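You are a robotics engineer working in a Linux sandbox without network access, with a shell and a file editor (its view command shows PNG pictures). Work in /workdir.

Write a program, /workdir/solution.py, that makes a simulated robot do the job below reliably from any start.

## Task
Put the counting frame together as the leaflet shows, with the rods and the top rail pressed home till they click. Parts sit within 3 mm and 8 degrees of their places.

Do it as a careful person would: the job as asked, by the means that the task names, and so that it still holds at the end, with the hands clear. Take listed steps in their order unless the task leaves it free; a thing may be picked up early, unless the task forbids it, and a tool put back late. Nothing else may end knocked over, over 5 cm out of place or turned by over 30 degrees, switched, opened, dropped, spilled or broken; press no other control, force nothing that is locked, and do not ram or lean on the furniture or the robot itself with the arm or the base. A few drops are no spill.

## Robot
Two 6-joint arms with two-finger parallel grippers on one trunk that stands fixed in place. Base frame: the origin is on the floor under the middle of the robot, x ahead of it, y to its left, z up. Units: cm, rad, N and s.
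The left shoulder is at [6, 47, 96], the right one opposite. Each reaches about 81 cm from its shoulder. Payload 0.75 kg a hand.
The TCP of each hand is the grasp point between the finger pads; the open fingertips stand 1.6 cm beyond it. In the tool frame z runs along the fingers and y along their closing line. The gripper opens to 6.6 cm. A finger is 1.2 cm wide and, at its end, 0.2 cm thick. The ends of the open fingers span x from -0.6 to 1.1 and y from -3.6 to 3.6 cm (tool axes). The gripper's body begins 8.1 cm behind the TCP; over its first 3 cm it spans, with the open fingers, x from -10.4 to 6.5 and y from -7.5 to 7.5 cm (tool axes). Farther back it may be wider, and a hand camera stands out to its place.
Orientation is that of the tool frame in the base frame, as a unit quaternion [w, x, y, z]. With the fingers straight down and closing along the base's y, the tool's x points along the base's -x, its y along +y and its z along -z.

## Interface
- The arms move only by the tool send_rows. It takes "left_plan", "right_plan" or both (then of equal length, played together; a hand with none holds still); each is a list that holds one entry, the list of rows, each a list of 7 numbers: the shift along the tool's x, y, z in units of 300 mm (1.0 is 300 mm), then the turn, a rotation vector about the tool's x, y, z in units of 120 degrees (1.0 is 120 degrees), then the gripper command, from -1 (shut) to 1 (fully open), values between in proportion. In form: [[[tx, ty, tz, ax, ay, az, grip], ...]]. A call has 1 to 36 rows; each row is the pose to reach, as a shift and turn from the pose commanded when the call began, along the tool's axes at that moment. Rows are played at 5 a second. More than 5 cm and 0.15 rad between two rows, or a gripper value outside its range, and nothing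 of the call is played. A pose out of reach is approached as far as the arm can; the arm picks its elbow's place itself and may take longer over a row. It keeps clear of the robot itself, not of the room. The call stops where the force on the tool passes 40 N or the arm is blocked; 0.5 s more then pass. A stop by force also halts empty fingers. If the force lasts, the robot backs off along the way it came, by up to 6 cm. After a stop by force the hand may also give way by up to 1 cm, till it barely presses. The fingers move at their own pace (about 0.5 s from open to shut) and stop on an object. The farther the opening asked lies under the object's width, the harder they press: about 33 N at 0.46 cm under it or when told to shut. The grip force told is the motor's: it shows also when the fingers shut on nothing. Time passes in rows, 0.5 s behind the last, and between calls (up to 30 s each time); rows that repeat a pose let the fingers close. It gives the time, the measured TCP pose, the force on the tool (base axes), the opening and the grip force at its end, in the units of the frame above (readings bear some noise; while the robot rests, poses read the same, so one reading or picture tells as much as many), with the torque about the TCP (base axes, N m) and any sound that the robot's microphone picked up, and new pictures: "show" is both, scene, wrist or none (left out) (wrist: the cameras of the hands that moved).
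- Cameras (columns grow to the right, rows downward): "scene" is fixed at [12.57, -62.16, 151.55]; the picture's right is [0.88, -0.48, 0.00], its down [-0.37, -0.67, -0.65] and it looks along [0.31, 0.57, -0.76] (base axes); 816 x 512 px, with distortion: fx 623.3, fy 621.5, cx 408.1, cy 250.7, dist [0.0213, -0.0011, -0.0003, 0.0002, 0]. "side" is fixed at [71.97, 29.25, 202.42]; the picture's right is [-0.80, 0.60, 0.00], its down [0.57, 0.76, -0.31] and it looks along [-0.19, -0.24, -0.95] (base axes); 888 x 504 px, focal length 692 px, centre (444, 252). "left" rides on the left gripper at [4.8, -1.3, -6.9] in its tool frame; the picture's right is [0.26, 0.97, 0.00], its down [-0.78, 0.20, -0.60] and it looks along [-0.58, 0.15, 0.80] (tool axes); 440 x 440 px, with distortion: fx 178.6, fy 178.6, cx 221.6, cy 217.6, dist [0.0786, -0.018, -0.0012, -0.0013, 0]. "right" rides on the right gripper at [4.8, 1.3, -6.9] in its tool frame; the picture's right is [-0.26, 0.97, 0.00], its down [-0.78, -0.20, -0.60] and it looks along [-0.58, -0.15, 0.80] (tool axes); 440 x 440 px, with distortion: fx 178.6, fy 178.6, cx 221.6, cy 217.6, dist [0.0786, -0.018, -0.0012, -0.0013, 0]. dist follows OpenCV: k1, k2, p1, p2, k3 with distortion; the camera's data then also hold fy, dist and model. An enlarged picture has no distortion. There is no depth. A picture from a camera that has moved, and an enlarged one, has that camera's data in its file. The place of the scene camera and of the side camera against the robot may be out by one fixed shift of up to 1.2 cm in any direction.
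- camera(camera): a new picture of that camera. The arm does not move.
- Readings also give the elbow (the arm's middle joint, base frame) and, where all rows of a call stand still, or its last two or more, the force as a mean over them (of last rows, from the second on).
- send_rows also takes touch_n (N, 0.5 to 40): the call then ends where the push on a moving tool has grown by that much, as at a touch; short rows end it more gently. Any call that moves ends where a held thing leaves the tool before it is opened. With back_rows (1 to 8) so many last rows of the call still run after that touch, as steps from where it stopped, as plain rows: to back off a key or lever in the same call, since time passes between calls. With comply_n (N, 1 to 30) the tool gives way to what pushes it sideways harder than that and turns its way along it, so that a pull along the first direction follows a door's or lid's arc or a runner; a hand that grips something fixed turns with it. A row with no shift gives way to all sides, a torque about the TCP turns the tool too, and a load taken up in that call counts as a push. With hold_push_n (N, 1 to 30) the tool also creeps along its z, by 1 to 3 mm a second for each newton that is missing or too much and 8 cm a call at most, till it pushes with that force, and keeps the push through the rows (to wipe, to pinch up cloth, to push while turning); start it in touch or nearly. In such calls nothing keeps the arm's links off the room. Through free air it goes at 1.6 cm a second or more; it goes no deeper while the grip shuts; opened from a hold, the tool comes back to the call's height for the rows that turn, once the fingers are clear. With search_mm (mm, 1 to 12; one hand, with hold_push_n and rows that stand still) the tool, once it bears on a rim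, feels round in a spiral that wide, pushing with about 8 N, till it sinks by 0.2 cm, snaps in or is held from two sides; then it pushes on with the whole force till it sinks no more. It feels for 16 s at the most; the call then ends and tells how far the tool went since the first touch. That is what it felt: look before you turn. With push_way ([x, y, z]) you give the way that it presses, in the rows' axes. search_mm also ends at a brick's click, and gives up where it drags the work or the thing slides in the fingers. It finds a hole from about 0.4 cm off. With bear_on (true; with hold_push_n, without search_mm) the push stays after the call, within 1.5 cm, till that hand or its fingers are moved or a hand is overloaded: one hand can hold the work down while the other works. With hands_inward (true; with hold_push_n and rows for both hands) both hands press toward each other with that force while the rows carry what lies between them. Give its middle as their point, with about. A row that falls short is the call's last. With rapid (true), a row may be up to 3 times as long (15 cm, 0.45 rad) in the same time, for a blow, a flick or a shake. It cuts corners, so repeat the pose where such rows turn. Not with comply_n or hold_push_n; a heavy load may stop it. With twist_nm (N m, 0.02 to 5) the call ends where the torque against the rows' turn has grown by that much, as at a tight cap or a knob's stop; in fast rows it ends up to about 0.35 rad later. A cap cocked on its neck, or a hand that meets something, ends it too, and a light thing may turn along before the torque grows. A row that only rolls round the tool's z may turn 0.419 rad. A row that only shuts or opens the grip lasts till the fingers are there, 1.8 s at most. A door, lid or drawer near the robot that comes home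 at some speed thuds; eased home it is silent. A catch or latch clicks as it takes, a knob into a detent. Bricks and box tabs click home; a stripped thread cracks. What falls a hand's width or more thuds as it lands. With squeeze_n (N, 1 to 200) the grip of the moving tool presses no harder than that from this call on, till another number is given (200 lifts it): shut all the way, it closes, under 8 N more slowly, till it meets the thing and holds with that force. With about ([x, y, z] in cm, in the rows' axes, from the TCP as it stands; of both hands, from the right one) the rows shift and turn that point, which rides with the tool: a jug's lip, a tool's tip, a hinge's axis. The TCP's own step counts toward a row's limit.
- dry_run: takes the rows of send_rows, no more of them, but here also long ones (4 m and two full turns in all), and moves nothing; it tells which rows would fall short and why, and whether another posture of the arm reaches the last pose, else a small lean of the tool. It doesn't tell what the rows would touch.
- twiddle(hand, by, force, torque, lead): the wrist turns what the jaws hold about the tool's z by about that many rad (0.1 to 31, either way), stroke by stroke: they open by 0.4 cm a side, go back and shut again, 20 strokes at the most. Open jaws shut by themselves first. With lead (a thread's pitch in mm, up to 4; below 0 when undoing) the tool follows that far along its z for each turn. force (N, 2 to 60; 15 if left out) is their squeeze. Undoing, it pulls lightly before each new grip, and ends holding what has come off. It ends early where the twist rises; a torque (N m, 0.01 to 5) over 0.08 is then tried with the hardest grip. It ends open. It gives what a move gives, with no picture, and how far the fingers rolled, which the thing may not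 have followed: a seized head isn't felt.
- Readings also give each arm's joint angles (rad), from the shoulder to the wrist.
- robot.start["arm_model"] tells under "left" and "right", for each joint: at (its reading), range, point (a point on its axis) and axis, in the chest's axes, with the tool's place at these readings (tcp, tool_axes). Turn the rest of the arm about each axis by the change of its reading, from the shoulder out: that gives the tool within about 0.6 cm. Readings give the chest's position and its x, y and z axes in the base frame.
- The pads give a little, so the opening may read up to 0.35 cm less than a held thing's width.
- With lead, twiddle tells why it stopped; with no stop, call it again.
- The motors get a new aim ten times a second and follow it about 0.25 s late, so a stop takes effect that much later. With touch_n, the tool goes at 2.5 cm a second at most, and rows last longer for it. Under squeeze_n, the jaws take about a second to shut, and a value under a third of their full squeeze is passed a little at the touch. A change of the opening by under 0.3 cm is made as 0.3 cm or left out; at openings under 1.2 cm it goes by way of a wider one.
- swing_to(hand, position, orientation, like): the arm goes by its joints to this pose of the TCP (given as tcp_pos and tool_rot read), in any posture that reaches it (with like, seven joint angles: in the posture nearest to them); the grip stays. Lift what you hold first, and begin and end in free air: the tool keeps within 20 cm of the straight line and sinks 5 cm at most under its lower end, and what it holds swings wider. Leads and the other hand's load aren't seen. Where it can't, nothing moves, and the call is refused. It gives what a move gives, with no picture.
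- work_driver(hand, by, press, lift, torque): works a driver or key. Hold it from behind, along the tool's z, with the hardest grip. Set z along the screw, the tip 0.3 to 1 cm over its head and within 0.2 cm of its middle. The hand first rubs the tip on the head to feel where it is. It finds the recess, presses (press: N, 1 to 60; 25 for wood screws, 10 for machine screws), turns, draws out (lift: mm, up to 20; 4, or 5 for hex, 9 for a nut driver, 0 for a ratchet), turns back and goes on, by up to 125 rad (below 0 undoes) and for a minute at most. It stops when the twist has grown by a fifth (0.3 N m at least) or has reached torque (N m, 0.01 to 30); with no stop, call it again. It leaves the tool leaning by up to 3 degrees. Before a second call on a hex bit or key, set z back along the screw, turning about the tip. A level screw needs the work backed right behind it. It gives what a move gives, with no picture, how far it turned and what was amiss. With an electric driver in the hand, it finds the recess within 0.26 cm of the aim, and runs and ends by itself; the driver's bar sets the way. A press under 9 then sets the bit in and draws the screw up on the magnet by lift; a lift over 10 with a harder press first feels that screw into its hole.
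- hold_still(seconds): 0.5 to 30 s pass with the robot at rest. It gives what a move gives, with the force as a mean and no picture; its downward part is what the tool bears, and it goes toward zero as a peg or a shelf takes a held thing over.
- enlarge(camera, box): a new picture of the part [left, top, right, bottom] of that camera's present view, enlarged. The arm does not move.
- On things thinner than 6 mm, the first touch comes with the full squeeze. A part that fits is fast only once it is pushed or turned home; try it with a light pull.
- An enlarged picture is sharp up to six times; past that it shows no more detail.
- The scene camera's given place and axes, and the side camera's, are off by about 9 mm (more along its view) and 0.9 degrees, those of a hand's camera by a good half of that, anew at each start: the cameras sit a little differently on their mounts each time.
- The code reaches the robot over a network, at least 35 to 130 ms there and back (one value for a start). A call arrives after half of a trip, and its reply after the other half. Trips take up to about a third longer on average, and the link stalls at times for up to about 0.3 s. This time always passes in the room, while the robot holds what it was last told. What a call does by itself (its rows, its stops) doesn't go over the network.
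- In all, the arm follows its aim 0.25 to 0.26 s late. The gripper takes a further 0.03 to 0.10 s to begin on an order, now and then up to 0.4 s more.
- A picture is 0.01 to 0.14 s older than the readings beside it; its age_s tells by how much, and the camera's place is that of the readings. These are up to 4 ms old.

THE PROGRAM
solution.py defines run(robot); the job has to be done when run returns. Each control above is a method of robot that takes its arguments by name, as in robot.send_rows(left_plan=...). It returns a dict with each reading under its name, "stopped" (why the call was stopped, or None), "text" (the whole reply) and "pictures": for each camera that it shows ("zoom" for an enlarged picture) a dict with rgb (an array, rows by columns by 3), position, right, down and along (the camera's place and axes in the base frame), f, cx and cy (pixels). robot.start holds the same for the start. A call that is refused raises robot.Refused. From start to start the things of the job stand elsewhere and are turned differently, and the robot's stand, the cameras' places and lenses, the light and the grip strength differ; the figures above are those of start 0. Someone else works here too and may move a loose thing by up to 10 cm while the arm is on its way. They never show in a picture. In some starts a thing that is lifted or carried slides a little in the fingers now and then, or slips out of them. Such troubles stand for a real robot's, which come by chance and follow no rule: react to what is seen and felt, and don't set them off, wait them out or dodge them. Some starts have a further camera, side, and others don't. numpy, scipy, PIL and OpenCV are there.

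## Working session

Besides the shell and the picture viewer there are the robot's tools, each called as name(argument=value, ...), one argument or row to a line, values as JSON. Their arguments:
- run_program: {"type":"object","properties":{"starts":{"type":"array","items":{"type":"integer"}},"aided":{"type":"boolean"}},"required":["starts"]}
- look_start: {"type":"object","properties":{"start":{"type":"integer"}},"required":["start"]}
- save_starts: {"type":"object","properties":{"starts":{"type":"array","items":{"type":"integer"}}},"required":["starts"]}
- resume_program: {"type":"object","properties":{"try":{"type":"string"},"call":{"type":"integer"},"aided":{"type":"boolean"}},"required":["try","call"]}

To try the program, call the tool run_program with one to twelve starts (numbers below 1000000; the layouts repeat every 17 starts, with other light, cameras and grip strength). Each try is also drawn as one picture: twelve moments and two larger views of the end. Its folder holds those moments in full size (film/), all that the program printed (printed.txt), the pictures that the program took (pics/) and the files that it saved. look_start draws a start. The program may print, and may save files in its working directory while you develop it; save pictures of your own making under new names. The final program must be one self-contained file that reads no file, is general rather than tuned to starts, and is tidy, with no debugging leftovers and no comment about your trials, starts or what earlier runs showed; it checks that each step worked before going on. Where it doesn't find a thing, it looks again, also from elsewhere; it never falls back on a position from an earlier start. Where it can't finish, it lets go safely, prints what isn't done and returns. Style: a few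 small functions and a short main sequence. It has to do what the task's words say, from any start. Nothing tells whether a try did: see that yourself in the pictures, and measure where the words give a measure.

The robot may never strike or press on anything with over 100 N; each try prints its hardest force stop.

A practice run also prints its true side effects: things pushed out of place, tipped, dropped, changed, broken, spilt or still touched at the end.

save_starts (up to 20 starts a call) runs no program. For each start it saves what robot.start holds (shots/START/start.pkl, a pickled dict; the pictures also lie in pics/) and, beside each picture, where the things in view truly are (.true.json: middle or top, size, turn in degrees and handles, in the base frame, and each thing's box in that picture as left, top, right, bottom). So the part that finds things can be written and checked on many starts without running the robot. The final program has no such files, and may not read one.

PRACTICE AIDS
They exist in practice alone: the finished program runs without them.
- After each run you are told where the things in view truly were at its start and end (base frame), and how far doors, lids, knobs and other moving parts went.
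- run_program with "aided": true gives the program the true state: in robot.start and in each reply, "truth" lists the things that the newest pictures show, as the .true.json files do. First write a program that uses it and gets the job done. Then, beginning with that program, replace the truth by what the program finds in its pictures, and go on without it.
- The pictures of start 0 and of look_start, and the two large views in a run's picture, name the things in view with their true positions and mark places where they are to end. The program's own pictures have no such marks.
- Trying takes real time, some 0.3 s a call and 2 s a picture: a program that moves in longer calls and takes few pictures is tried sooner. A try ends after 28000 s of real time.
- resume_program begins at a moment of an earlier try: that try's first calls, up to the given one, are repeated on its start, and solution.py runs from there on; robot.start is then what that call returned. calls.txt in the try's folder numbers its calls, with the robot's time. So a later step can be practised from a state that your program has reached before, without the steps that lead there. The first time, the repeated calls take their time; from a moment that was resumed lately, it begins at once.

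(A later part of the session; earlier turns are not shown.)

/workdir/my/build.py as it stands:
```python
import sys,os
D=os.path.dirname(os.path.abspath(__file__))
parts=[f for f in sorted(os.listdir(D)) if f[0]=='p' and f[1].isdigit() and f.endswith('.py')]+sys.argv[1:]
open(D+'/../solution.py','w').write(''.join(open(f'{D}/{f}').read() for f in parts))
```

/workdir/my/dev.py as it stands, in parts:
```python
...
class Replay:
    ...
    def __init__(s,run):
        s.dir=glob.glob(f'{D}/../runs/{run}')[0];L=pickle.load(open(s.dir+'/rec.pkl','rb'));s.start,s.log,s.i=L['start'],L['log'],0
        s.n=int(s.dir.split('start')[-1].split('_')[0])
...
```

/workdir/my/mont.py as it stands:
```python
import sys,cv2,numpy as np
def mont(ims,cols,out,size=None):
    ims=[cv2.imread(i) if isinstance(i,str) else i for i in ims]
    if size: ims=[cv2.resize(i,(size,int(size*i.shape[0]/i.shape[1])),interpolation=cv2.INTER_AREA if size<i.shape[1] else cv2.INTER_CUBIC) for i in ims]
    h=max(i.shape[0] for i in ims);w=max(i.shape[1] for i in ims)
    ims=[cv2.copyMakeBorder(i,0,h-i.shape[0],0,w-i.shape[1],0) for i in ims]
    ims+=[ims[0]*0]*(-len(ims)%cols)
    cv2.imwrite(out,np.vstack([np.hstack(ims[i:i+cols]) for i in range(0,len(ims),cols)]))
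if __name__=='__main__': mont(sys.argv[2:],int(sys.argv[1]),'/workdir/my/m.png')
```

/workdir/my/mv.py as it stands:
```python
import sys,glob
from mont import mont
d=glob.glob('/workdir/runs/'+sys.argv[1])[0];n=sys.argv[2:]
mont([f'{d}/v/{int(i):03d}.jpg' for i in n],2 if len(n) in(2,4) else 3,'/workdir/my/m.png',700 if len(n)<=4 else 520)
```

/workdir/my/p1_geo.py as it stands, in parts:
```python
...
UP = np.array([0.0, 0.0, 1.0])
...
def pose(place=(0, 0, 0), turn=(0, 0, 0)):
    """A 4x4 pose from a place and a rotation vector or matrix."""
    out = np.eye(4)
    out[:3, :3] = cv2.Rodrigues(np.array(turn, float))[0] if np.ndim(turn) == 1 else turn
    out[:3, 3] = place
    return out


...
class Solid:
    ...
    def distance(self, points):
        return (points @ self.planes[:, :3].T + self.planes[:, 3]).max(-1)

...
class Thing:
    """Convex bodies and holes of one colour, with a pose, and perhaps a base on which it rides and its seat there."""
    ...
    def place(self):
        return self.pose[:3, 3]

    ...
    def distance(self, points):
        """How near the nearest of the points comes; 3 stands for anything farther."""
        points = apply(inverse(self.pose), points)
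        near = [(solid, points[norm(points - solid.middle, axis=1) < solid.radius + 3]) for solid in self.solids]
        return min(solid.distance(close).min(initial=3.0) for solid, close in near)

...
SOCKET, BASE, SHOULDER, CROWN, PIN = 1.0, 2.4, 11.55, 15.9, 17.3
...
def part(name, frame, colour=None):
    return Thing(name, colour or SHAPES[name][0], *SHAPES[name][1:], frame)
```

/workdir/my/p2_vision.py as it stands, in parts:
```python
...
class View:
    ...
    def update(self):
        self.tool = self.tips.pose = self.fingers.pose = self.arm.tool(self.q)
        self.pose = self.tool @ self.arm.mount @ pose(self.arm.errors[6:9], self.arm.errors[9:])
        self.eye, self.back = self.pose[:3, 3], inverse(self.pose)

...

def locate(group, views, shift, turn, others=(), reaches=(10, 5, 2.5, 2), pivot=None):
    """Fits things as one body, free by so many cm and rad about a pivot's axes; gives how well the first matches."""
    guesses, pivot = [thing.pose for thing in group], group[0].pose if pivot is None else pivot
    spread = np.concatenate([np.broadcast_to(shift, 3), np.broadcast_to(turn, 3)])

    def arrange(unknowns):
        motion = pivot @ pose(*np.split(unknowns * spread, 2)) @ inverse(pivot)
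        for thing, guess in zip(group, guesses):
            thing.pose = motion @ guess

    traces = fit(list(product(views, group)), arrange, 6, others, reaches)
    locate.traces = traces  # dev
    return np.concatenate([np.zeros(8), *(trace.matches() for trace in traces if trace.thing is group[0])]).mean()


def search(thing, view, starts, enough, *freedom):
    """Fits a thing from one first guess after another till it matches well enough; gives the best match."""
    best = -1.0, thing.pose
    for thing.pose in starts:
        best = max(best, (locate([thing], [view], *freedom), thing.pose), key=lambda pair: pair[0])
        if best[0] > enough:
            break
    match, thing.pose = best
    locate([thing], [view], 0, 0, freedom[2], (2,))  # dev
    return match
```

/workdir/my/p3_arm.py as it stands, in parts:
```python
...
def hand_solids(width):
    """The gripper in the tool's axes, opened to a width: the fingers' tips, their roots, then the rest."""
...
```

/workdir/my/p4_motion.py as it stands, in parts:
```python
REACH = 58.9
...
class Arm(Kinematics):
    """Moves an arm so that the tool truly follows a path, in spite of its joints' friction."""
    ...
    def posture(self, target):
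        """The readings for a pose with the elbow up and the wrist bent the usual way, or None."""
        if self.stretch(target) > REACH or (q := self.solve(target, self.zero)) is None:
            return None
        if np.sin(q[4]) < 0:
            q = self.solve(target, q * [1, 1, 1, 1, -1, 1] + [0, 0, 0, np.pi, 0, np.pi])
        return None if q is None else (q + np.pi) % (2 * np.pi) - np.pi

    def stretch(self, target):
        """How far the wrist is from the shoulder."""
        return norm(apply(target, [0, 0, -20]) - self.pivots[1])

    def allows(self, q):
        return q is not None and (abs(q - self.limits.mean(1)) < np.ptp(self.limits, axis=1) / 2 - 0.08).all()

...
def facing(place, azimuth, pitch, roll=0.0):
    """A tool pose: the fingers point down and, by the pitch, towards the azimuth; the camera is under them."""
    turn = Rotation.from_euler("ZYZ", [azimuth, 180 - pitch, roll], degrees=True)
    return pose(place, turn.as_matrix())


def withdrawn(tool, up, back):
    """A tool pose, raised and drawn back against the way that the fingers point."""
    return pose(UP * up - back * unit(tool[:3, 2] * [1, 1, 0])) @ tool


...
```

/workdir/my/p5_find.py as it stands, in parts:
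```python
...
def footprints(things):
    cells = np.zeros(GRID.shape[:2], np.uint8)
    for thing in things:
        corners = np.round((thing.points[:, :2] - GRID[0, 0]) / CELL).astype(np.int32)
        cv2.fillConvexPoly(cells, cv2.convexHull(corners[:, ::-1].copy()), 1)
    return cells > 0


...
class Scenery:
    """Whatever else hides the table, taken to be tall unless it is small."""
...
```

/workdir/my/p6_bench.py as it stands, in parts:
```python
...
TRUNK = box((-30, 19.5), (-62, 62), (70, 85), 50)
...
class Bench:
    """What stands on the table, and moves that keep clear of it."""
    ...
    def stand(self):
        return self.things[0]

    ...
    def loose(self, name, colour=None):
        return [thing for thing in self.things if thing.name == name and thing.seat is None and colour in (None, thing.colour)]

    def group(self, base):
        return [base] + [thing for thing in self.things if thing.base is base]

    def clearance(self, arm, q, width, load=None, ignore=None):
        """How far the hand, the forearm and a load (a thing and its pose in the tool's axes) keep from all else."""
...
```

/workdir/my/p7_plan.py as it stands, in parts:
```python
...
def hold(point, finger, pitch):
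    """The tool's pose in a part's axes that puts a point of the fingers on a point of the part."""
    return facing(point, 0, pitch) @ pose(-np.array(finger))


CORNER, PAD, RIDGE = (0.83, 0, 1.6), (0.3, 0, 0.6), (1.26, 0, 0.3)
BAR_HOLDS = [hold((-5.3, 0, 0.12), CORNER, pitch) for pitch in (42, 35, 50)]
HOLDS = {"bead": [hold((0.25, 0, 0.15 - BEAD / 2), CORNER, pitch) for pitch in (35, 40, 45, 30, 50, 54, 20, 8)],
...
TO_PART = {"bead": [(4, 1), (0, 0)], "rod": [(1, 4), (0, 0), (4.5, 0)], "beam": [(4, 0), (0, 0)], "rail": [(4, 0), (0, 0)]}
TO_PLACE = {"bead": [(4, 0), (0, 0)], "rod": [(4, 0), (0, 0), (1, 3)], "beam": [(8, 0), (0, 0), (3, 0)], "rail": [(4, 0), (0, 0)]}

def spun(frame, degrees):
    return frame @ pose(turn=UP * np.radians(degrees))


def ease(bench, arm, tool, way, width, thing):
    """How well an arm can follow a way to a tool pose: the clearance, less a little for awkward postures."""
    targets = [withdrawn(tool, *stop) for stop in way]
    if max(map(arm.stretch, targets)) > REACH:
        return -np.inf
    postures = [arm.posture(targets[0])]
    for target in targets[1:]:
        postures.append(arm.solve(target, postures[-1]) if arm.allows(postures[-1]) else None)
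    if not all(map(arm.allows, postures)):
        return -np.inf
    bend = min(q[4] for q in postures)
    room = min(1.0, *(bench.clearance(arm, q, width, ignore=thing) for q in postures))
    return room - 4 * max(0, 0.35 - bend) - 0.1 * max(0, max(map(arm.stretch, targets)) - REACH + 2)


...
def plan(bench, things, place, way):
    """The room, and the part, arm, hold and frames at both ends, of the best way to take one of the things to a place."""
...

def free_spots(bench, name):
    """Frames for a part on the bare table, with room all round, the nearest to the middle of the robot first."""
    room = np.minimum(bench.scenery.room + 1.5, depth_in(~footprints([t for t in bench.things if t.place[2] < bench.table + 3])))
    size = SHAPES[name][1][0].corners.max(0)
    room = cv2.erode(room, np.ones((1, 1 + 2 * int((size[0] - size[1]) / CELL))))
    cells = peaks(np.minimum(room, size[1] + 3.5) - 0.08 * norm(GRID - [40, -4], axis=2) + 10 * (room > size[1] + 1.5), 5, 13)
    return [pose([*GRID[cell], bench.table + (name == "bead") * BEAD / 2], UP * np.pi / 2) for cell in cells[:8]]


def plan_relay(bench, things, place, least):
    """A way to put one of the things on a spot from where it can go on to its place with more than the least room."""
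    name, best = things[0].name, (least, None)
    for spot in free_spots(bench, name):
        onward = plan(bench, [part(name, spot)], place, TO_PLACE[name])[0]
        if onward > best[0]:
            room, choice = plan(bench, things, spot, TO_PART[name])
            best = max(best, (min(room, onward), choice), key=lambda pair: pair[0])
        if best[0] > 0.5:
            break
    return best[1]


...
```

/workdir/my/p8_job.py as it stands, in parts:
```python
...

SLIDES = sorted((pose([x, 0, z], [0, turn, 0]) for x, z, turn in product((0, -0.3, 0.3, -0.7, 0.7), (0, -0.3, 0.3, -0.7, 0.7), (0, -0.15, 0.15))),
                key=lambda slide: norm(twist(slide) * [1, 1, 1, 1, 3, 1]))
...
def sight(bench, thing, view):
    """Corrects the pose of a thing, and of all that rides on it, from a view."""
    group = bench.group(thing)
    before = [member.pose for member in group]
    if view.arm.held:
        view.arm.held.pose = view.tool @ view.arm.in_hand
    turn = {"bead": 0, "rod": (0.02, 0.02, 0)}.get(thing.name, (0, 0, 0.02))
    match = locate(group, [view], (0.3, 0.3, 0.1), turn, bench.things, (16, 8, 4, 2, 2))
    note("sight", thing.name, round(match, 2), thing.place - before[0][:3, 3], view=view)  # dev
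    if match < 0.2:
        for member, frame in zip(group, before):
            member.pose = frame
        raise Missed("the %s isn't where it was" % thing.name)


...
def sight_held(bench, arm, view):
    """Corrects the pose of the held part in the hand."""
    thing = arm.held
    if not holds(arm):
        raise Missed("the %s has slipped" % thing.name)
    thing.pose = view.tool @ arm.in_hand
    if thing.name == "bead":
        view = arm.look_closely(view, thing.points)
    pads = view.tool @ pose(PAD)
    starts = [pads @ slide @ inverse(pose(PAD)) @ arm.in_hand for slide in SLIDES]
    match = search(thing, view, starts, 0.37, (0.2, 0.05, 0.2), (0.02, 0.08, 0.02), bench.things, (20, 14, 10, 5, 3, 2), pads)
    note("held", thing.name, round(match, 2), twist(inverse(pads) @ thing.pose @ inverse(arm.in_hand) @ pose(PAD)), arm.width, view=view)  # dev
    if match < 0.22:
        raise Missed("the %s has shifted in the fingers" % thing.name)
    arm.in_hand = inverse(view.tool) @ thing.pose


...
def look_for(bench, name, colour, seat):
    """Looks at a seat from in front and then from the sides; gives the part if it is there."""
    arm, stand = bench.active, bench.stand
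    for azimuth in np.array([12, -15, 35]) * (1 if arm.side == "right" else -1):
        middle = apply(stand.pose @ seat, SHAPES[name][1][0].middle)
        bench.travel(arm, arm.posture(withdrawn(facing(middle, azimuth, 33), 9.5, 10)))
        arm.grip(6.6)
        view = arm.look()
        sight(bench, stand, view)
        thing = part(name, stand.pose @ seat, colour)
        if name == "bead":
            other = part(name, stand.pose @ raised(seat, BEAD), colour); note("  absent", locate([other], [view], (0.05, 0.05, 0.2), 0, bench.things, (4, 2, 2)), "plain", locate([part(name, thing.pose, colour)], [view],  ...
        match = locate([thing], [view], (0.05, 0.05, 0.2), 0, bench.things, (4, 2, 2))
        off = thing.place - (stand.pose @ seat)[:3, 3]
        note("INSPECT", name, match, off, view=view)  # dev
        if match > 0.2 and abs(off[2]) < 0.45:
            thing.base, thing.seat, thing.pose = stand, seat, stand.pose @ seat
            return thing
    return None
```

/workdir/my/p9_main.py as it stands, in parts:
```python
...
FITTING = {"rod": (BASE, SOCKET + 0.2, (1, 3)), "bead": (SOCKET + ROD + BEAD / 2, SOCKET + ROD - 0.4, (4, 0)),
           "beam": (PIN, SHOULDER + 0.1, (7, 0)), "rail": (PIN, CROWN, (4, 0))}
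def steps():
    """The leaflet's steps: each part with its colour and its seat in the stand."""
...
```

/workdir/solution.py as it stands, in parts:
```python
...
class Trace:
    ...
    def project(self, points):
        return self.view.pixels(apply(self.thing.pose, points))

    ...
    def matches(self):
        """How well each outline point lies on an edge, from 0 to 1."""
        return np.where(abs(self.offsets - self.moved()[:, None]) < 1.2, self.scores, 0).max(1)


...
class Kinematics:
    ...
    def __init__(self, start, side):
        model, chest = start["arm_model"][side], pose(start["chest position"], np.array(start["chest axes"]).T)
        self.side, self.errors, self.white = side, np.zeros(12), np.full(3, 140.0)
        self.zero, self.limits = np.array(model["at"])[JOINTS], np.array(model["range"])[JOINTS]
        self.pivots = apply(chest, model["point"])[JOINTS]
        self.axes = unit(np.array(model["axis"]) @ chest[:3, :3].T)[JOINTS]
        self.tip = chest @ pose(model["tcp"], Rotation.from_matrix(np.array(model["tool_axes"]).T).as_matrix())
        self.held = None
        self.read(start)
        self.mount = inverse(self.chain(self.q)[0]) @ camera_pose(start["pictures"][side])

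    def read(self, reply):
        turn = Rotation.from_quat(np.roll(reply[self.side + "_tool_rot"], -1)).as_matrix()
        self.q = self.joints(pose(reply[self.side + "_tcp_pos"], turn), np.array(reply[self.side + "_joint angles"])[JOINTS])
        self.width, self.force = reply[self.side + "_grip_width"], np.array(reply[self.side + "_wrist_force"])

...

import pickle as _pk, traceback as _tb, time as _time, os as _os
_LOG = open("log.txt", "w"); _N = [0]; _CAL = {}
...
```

View /workdir/my/m.png

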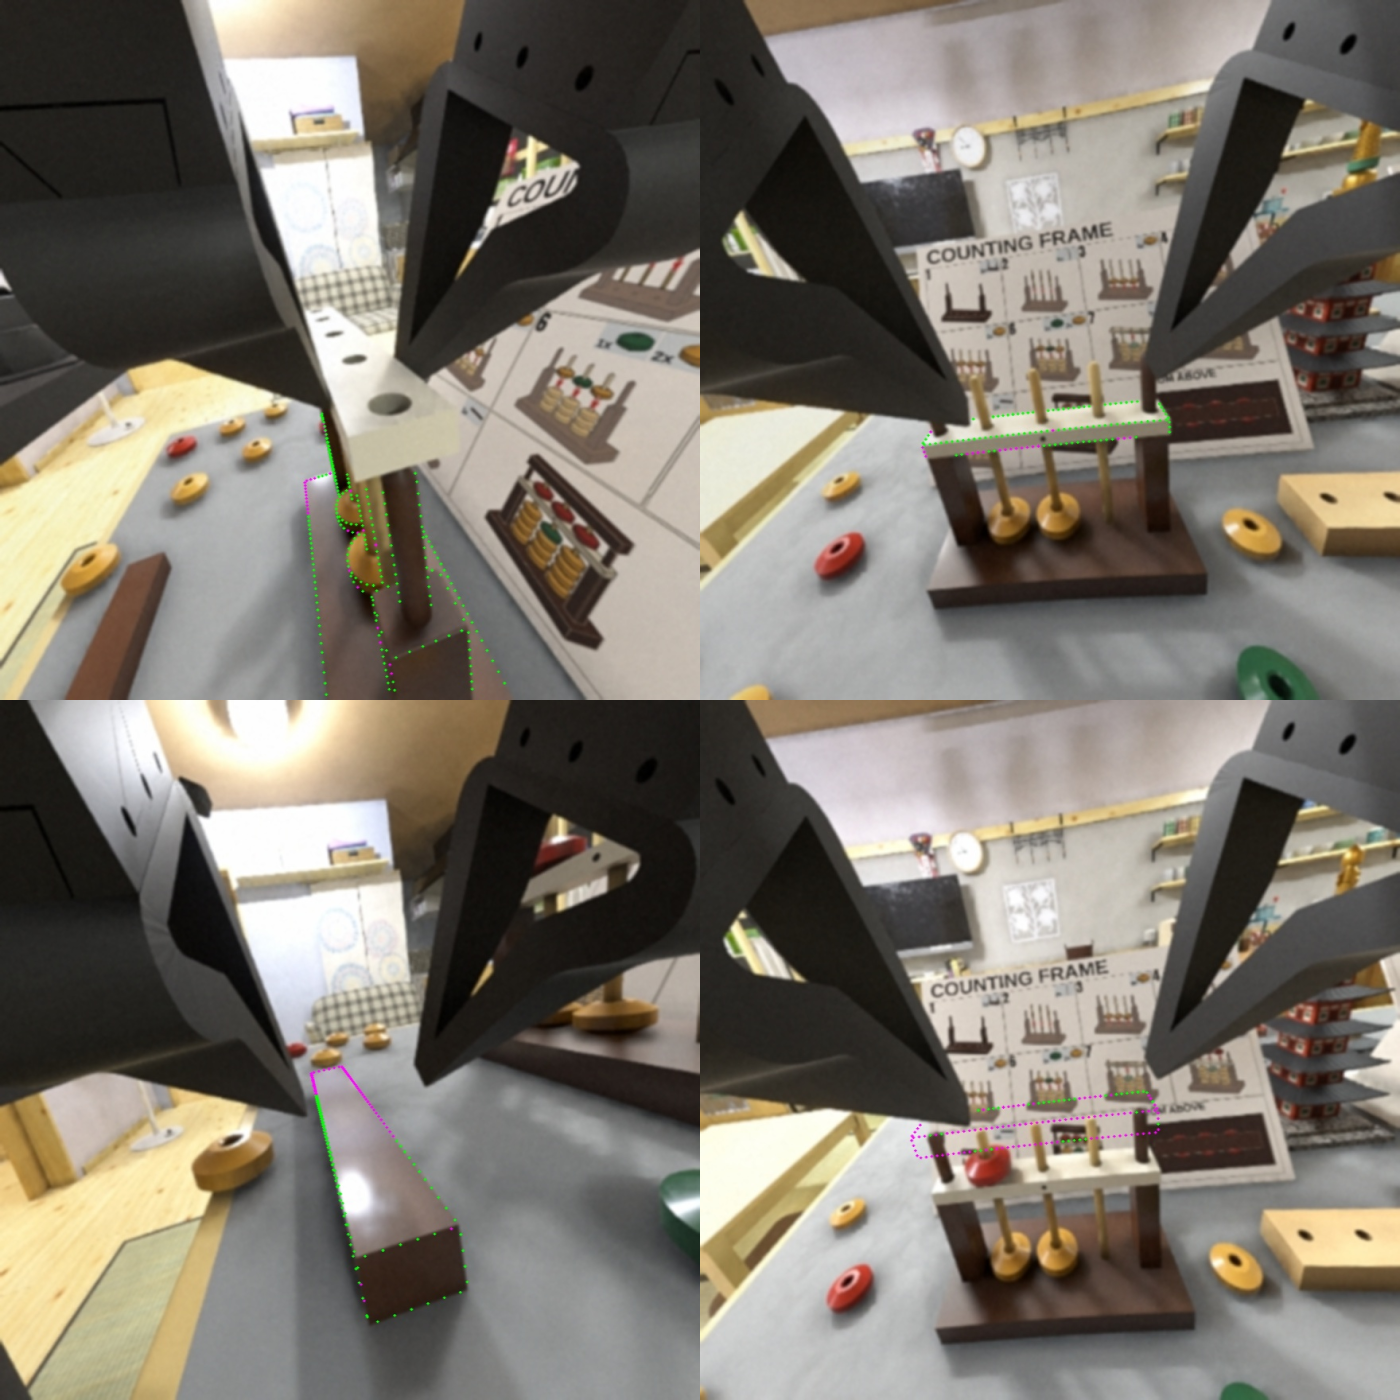

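```bash
cd /workdir/my; cat > replay.py <<'E'
"""python replay.py run : replays the run's own solution.py offline; load(run, hook) gives its namespace."""
import sys,os,pickle,glob,tempfile,cv2
class Done(BaseException): pass
def load(run,patch=lambda ns:None,upto=None):
    d=glob.glob('/workdir/runs/'+run)[0];L=pickle.load(open(d+'/rec.pkl','rb'));src=open(d+'/solution.py').read()
    src=src[:src.index('import pickle as _pk')];ns={'note':lambda *a,**k:None};exec(compile(src,'sol','exec'),ns)
    class R:
        class Refused(Exception): pass
        start=L['start'];i=0
        def __getattr__(s,name):
            def call(**kw):
                if s.i>=(upto or len(L['log'])): raise Done('end')
                n,k,r=L['log'][s.i]
                if n!=name: raise Done(f'diverged {s.i}')
                s.i+=1
                if isinstance(r,str): raise s.Refused(r)
                return {**r,'pictures':{c:{**p,'rgb':cv2.imdecode(p['rgb'],1)} for c,p in r.get('pictures',{}).items()}}
            return call
    ns['R']=r=R();B=ns['Bench'];init=B.__init__
    def keep(b,robot): init(b,robot);ns['B']=b
    B.__init__=keep;patch(ns)
    try: ns['run'](r)
    except Done as e: print('replay:',e)
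    return ns
E
cat > t_cover.py <<'E'
from replay import *
import numpy as np
def patch(ns):
    def note(*a,view=None):
        if view is None: return
        t=ns['locate'].traces[0];m=t.matches()
        P=t.project(t.points);from scipy.spatial import cKDTree
        w=np.minimum(cKDTree(P).query(P,3)[0][:,1:].mean(1),4)
        print(ns['R'].i,a[0],a[1],'%.2f'%a[2],'n',len(m),'cover %.2f %.2f'%((m>.06).mean(),(m>.06)@w/w.sum()),'sqrt %.2f'%(np.sqrt(m)@w/w.sum()))
    ns['note']=note
load(sys.argv[1],patch,int(sys.argv[2]))
E
(python t_cover.py 016_start0 303 > /tmp/c0.txt &  python t_cover.py 016_start5 240 > /tmp/c5.txt; wait); cat /tmp/c0.txt /tmp/c5.txt | python -c "
import sys,collections,numpy as np
D=collections.defaultdict(list)
for l in sys.stdin:
    p=l.split()
    if len(p)>9: D[p[1],p[2]].append([float(p[i]) for i in(3,5,7,8,10)])
    else: print(l)
for k,v in sorted(D.items()):
    v=np.array(v);print(k,len(v),'min',v.min(0),'med',np.median(v,0).round(2),'max',v.max(0))
"; grep -E "INSPECT (beam|rail)" /tmp/c0.txt /tmp/c5.txt
```

```text
Trying again: the rail isn't where it was

replay: end

Trying again: no beam is in reach

replay: end

('INSPECT', 'bead') 5 min [ 0.37 42.    0.93  0.92  0.58] med [ 0.42 42.    0.95  0.96  0.65] max [ 0.55 43.    0.98  0.98  0.76]
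('INSPECT', 'beam') 1 min [  0.22 117.     0.92   0.92   0.42] med [  0.22 117.     0.92   0.92   0.42] max [  0.22 117.     0.92   0.92   0.42]
('INSPECT', 'rail') 3 min [6.00e-02 1.37e+02 2.80e-01 2.90e-01 1.50e-01] med [8.00e-02 1.39e+02 3.30e-01 3.20e-01 2.00e-01] max [1.00e-01 1.48e+02 3.50e-01 4.00e-01 2.40e-01]
('INSPECT', 'rod') 6 min [ 0.52 89.    0.9   0.91  0.74] med [ 0.58 89.    0.92  0.94  0.78] max [ 0.63 89.    0.96  0.95  0.83]
('held', 'bead') 19 min [ 0.37 75.    0.73  0.73  0.55] med [ 0.44 78.    0.79  0.79  0.61] max [ 0.49 85.    0.86  0.86  0.67]
('held', 'beam') 4 min [ 0.44 44.    0.85  0.82  0.62] med [  0.55 115.     0.87   0.85   0.65] max [  0.62 116.     0.95   0.94   0.74]
('held', 'rod') 20 min [ 0.44 55.    0.76  0.75  0.57] med [ 0.61 74.5   0.94  0.94  0.77] max [ 0.72 80.    0.99  0.98  0.88]
('sight', 'bead') 10 min [ 0.23 58.    0.69  0.71  0.45] med [ 0.46 64.    0.91  0.91  0.65] max [ 0.66 65.    1.    1.    0.82]
('sight', 'beam') 2 min [  0.57 226.     0.96   0.92   0.68] med [  0.6  226.     0.97   0.94   0.72] max [  0.64 226.     0.98   0.97   0.75]
('sight', 'holder') 6 min [  0.41 100.     0.8    0.8    0.6 ] med [  0.47 118.     0.94   0.94   0.66] max [  0.51 137.     0.99   0.99   0.71]
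('sight', 'rail') 1 min [1.50e-01 1.59e+02 6.50e-01 7.20e-01 4.00e-01] med [1.50e-01 1.59e+02 6.50e-01 7.20e-01 4.00e-01] max [1.50e-01 1.59e+02 6.50e-01 7.20e-01 4.00e-01]
('sight', 'rod') 6 min [ 0.5  75.    0.82  0.81  0.65] med [ 0.56 75.5   0.95  0.96  0.74] max [ 0.69 76.    1.    1.    0.84]
('sight', 'stand') 51 min [ 0.25 37.    0.84  0.85  0.49] med [  0.5  175.     0.93   0.94   0.68] max [  0.6  441.     1.     1.     0.83]
/tmp/c0.txt:233 INSPECT beam 0.22 n 117 cover 0.92 0.92 sqrt 0.42
/tmp/c0.txt:298 INSPECT rail 0.08 n 137 cover 0.33 0.32 sqrt 0.20
/tmp/c0.txt:300 INSPECT rail 0.06 n 148 cover 0.28 0.29 sqrt 0.15
/tmp/c0.txt:302 INSPECT rail 0.10 n 139 cover 0.35 0.40 sqrt 0.24
```

```bash
cd /workdir/my; cat > t_reach.py <<'E'
from dev import *
for n in range(17):
    S=pickle.load(open(f'../shots/{n}/start.pkl','rb'))
    class R: start=S
    arms=[Arm(R,s) for s in('right','left')]
    f=glob.glob(f'../shots/{n}/pics/*scene.true.json')[0];T=json.load(open(f))['things'];t=next(t for t in T if 'stand' in t['name'])
    st=pose([*t['centre'][:2],73],UP*np.radians(t['turn']%180 if 'turn' in t else t['turn_deg']%180))
    out=[]
    for x,p in((5.3,42),(5.3,50),(7,50),(7,54)):
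        out.append(min(max(a.stretch(spun(st,s)@pose(UP*h)@hold((-x,0,.12),CORNER,p)) for h in(SHOULDER,PIN+1.7)) for a in arms for s in(0,180)))
    print(n,st[:2,3],round(np.degrees(np.arctan2(st[1,0],st[0,0]))),np.round(out,1),arms[0].pivots[1],arms[1].pivots[1]) if n<2 else print(n,st[:2,3],round(np.degrees(np.arctan2(st[1,0],st[0,0]))),np.round(out,1))
print(arms[0].limits)
E
python t_reach.py
```

```text
Traceback (most recent call last):
  File "/workdir/my/t_reach.py", line 7, in <module>
    st=pose([*t['centre'][:2],73],UP*np.radians(t['turn']%180 if 'turn' in t else t['turn_deg']%180))
                                                                                  ~^^^^^^^^^^^^
KeyError: 'turn_deg'
```

```bash
cd /workdir/my; python -c "
import json,glob;T=json.load(open(glob.glob('../shots/0/pics/*scene.true.json')[0]))['things'];print(T[0])"; sed -i "s/t\['turn'\]%180 if 'turn' in t else t\['turn_deg'\]%180/next(v for k,v in t.items() if k in('yaw','turned','turn_degrees','yaw_deg'))%180/" t_reach.py; python t_reach.py
```

```text
{'name': 'counting frame stand', 'centre': [57.3, -9.2, 81.6], 'size': [20.0, 8.4, 17.3], 'yaw': -93.0, 'tilt': 0, 'foot_top_z': [73.0, 90.3], 'box': [429, 137, 536, 298]}
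0 [57.3 -9.2] 87 [55.1 53.9 53.3 52.8] [  6.01 -47.    96.  ] [ 6.01 47.   96.  ]
1 [49.4 -5.9] 94 [51.5 50.2 49.7 49.2] [  5.99 -46.99  96.01] [ 5.99 47.01 96.01]
2 [51.6 -4.9] 80 [49.9 48.1 47.1 46.4]
3 [57.  -9.3] 95 [57.3 56.4 56.1 55.7]
4 [ 48.7 -16.2] 92 [46.7 45.7 45.5 45.1]
5 [57.6 -6.2] 103 [59.9 57.9 56.7 55.8]
6 [54.4 -0.1] 97 [55.4 53.7 52.7 52. ]
7 [53.5 -4.9] 88 [53.7 52.3 51.6 51. ]
8 [45.1 -3. ] 89 [47.8 46.1 45.3 44.6]
9 [46.8 -9.1] 87 [45.8 44.3 43.6 43. ]
10 [ 48.5 -15.8] 88 [45.4 44.2 43.8 43.3]
11 [48.  -2.1] 94 [52.  50.3 49.3 48.5]
12 [54.6 -0.8] 86 [55.9 54.4 53.5 52.8]
13 [ 53.4 -15.1] 88 [50.1 49.  48.6 48.2]
14 [43.1 -8.9] 90 [43.6 42.1 41.4 40.8]
15 [54.7 -0.3] 91 [57.4 55.9 55.1 54.5]
16 [54.5 -5.4] 85 [53.5 52.  51.2 50.6]
[[-3.054  3.054]
 [-1.815  1.222]
 [ 0.035  3.107]
 [-3.054  3.054]
 [-1.833  2.199]
 [-3.054  3.054]]
```

```bash
cd /workdir/my; cat > why.py <<'E'
from replay import *
import numpy as np
np.set_printoptions(precision=2,suppress=True,linewidth=200)
def state(run,upto):
    """bench of a run at a call, rebuilt in the current code"""
    f=f'/tmp/state_{run}_{upto}.pkl'
    if not os.path.exists(f):
        ns=load(run,upto=upto);B=ns['B'];T=B.things
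        pickle.dump(dict(start=ns['R'].start,arms=[{k:v for k,v in vars(a).items() if k not in('robot','held')} for a in B.arms],active=B.arms.index(B.active),table=B.table,scenery=vars(B.scenery),
          things=[(t.name,t.colour,t.pose,t.seat,T.index(t.base) if t.base in T else None) for t in T]),open(f,'wb'))
    import dev
    S=pickle.load(open(f,'rb'))
    class R: start=S['start']
    B=dev.Bench(R);B.table=S['table'];B.active=B.arms[S['active']];B.scenery=dev.Scenery.__new__(dev.Scenery);vars(B.scenery).update(S['scenery'])
    for a,v in zip(B.arms,S['arms']): vars(a).update(v);a.robot=None
    B.things=[dev.part(n,p,c) for n,c,p,_,_ in S['things']]
    for t,(_,_,_,s,b) in zip(B.things,S['things']): t.seat,t.base=s,None if b is None else B.things[b]
    return B
def why(B,arm,tool,way,width,thing):
    from dev import withdrawn,Thing,hand_solids,REACH,TRUNK
    out=[]
    for stop in way:
        t=withdrawn(tool,*stop);q=arm.posture(t)
        if not arm.allows(q): out.append('stretch %.1f q=%s'%(arm.stretch(t),q));continue
        h=Thing('h',None,hand_solids(round(width,1)),frame=t);P=h.points
        c={'scenery':B.scenery.distance(P),'table':P[:,2].min()-B.table+.9,'trunk':TRUNK.distance(P).min(),**{f'{x.name}{i}':min(x.distance(P),h.distance(x.points)) for i,x in enumerate(B.things) if x is not thing}}
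        k=min(c,key=c.get);out.append('%s %.2f (all %.2f, q5 %.2f)'%(k,c[k],B.clearance(arm,q,width,ignore=thing),q[4]))
    return ' | '.join(out)
E
cat > t_why.py <<'E'
from why import *
from dev import *
B=state('016_start5',int(sys.argv[1]));beam=B.loose('beam')[0];print(beam.place,beam.pose[:2,0],B.loose('rail')[0].place)
for g in BAR_HOLDS:
  for arm,s in((B.arms[0],0),(B.arms[1],180)):
    print(arm.side,round(np.degrees(np.arccos(-g[2,2]))),'PLACE',why(B,arm,spun(B.stand.pose@pose(UP*SHOULDER),s)@g,TO_PLACE['beam'],3.2,beam))
    print('        PICK',why(B,arm,spun(beam.pose,s)@g,TO_PART['beam'],4.2,beam))
S=B.scenery;im=np.dstack([S.room.clip(0,5)*40,(S.layers[0][0]==0)*120+footprints(B.things)*255,(S.layers[1][0]==0)*255]).clip(0,255).astype('u1')
cv2.imwrite('m.png',cv2.resize(im[::-1,::-1],None,fx=2.5,fy=2.5))
print([f[:2,3] for f in free_spots(B,'beam')])
E
grep -n "PLAN beam" ../runs/016_start5/log.txt | head -1; python t_why.py 212
```

```text
174:[227] PLAN beam None -0.81
replay: end
[ 45.855 -10.454  72.969] [-0.332  0.943] [38.382 -3.961 72.969]
right 42 PLACE stretch 61.9 q=None | stretch 60.7 q=None | stretch 61.0 q=None
        PICK stand0 2.69 (all 2.69, q5 1.08) | table 1.02 (all 1.02, q5 1.04)
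left 42 PLACE stretch 59.6 q=None | stand0 0.73 (all 0.73, q5 0.84) | rod18 1.12 (all 1.12, q5 0.91)
        PICK rail3 2.34 (all 2.34, q5 0.32) | rail3 0.17 (all 0.17, q5 0.28)
right 35 PLACE stretch 62.6 q=None | stretch 61.2 q=None | stretch 61.6 q=None
        PICK stand0 2.64 (all 2.64, q5 1.03) | table 1.02 (all 1.02, q5 0.98)
left 35 PLACE stretch 61.5 q=None | stretch 60.1 q=None | stretch 60.5 q=None
        PICK rail3 2.34 (all 2.34, q5 0.48) | rail3 0.29 (all 0.29, q5 0.42)
right 50 PLACE stretch 61.2 q=None | stretch 60.2 q=None | stretch 60.5 q=None
        PICK stand0 3.00 (all 3.00, q5 1.15) | bead14 0.50 (all 0.50, q5 1.12)
left 50 PLACE rod18 2.43 (all 2.43, q5 0.83) | stand0 0.65 (all 0.65, q5 0.70) | rod18 1.11 (all 1.11, q5 0.75)
        PICK rail3 2.34 (all 2.34, q5 0.25) | rail3 -0.29 (all -0.29, q5 0.25)
[array([81.667, 15.   ]), array([64.333,  5.   ]), array([75.333, 19.333]), array([ 46.   , -62.333]), array([ 44.667, -58.   ])]
```

View /workdir/my/m.png

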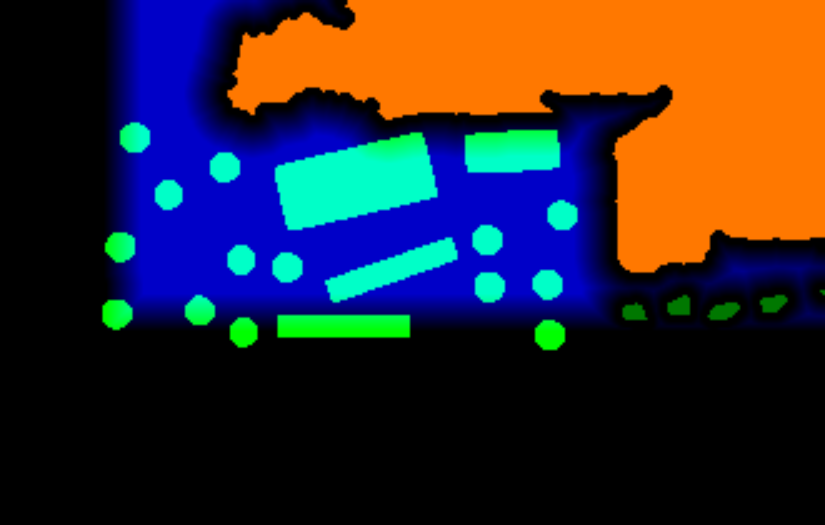

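```bash
cd /workdir/my; cat > ed.py <<'E'
def sub(f,a,b):
    s=open(f).read(); assert s.count(a)>=1,(f,a); open(f,'w').write(s.replace(a,b))
E
python - <<'E'
from ed import sub
sub('p2_vision.py','''reaches=(10, 5, 2.5, 2), pivot=None):
    """Fits things as one body, free by so many cm and rad about a pivot's axes; gives how well the first matches."""''','''reaches=(10, 5, 2.5, 2), pivot=None, ample=1.0):
    """Fits things as one body, free by so many cm and rad about a pivot's axes.

    Gives the share of the first one's outline that lies on edges; an edge counts fully from the ample score on.
    """''')
sub('p2_vision.py','''    return np.concatenate([np.zeros(8), *(trace.matches() for trace in traces if trace.thing is group[0])]).mean()''','''    matches = np.concatenate([np.zeros(8), *(trace.matches() for trace in traces if trace.thing is group[0])])
    return np.minimum(matches / ample, 1).mean()''')
sub('p2_vision.py','''def search(thing, view, starts, enough, *freedom):''','''def search(thing, view, starts, *freedom):''')
sub('p2_vision.py','''    for thing.pose in starts:
        best = max(best, (locate([thing], [view], *freedom), thing.pose), key=lambda pair: pair[0])
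        if best[0] > enough:''','''    for tried, thing.pose in enumerate(starts):
        best = max(best, (locate([thing], [view], *freedom), thing.pose), key=lambda pair: pair[0])
        if best[0] > 0.8 - 0.02 * min(tried, 10):''')
sub('p8_job.py','''(16, 8, 4, 2, 2))
    note("sight"''','''(16, 8, 4, 2, 2), ample=FAINT)
    note("sight"''')
sub('p8_job.py','''    if match < 0.2:
        for member''','''    if match < 0.45:
        for member''')
sub('p8_job.py','''starts, 0.37, (0.2, 0.05, 0.2), (0.02, 0.08, 0.02), bench.things, (20, 14, 10, 5, 3, 2), pads)''','''starts, (0.2, 0.05, 0.2), (0.02, 0.08, 0.02), bench.things, (20, 14, 10, 5, 3, 2), pads,
                   0.35 if view.enlarged else FAINT)''')
sub('p8_job.py','''    if match < 0.22:''','''    if match < 0.42:''')
sub('p8_job.py','''SLIDES = ''','''FAINT = 0.12
SLIDES = ''')
sub('p8_job.py','''facing(middle, azimuth, 33), 9.5, 10)''','''facing(middle, azimuth, 39), 9.5, 10)''')
sub('p8_job.py','''note("  absent", locate([other], [view], (0.05, 0.05, 0.2), 0, bench.things, (4, 2, 2)), "plain", locate([part(name, thing.pose, colour)], [view], (0.05, 0.05, 0.2), 0, bench.things, (4, 2, 2)))  # dev''','''note("  absent", locate([other], [view], (0.05, 0.05, 0.2), 0, bench.things + [thing], (4, 2, 2), ample=FAINT))  # dev''')
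sub('p8_job.py','''        match = locate([thing], [view], (0.05, 0.05, 0.2), 0, bench.things, (4, 2, 2))''','''        match = locate([thing], [view], (0.05, 0.05, 0.2), 0, bench.things, (4, 2, 2), ample=FAINT)''')
sub('p8_job.py','''if match > 0.2 and abs''','''if match > 0.55 and abs''')
sub('p7_plan.py','''BAR_HOLDS = [hold((-5.3, 0, 0.12), CORNER, pitch) for pitch in (42, 35, 50)]''','''BAR_HOLDS = [hold((-x, 0, 0.12), CORNER, pitch) for x, pitch in ((5.3, 42), (5.3, 35), (5.3, 50), (6.6, 45), (6.6, 52), (4, 25), (2, 10))]''')
sub('p7_plan.py','''"beam": [(8, 0), (0, 0), (3, 0)]''','''"beam": [(7.5, 0), (0, 0), (3, 0)]''')
sub('p7_plan.py','''4 * max(0, 0.35 - bend)''','''4 * max(0, 0.3 - bend)''')
sub('p7_plan.py','''def free_spots(bench, name):''','''def free_spots(bench, name, leaving=()):''')
sub('p7_plan.py','''if t.place[2] < bench.table + 3])))''','''if t.place[2] < bench.table + 3 and t not in leaving])))''')
sub('p7_plan.py','''    for spot in free_spots(bench, name):
        onward = plan(bench, [part(name, spot)], place, TO_PLACE[name])[0]
''','''    for spot in free_spots(bench, name, things if len(things) == 1 else ()):
        before, things[0].pose = things[0].pose, spot
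        onward = plan(bench, things[:1], place, TO_PLACE[name])[0]
        things[0].pose = before
''')
E
cat > t_plan.py <<'E'
from why import *
from dev import *
def sim(B):
    for t in B.things:
        if t.seat is not None: t.seat=None
    az=lambda f:round(np.degrees(np.arctan2(f[1,0],f[0,0])));out=[]
    for name,col,seat in steps():
        t0=time.time();place=B.stand.pose@pose([*seat[:2,3],FITTING[name][1]]);L=B.loose(name,col)
        if not L: out.append('NO '+name);continue
        sc,P=plan(B,L,place,TO_PLACE[name]);msg=''
        if sc<0.4 and name!='rod' and (m:=plan_relay(B,L,place,sc+.2)):
            msg=f'[relay {sc:.2f} {m[1].side[0]}]';m[0].pose=m[4];B.active=m[1];sc,P=plan(B,L,place,TO_PLACE[name])
        if P is None: out.append('NONE '+name);t=L[0]
        else:
            t,arm,g,a,b=P;B.active=arm;out.append(f'{name[:2]}{msg}{arm.side[0].upper()}{sc:.1f}'+('(%.0fs)'%(time.time()-t0))*(time.time()-t0>10))
        t.pose,t.seat,t.base=B.stand.pose@seat,seat,B.stand
    return ' '.join(out)
for r in sys.argv[1:]: print(r,sim(state(r,33)),flush=True)
E
(python t_plan.py 016_start0 & python t_plan.py 016_start5; wait)
```

```text
replay: end
016_start0 roR0.8 roR1.0 roR0.6 beR1.0 beR1.0 beR0.9 beR1.0 beR1.0 beR0.9 beR0.5 be[relay -inf l]R0.9 be[relay -inf l]R0.9 be[relay -0.06 l]R0.9 beR0.9 be[relay -inf l]R0.9 be[relay 0.10 r]R0.7 beR1.0 be[relay -inf l]R0.9 be[relay -inf l]R0.9 raR0.9
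replay: end
016_start5 roR0.9 roR1.0 roR0.6 beR0.6 beR0.8 beR0.7 beR0.6 beR0.8 beR0.7 beL0.7 beR0.8 be[relay -inf l]R0.6 beL0.7 beR0.8 be[relay -inf l]R0.6 be[relay -0.55 l]L0.5 beL0.8 beR0.8 be[relay -inf l]R0.6 raL0.8
```

```bash
cd /workdir/my; python build.py rec.py
```

```text
(no output)
```

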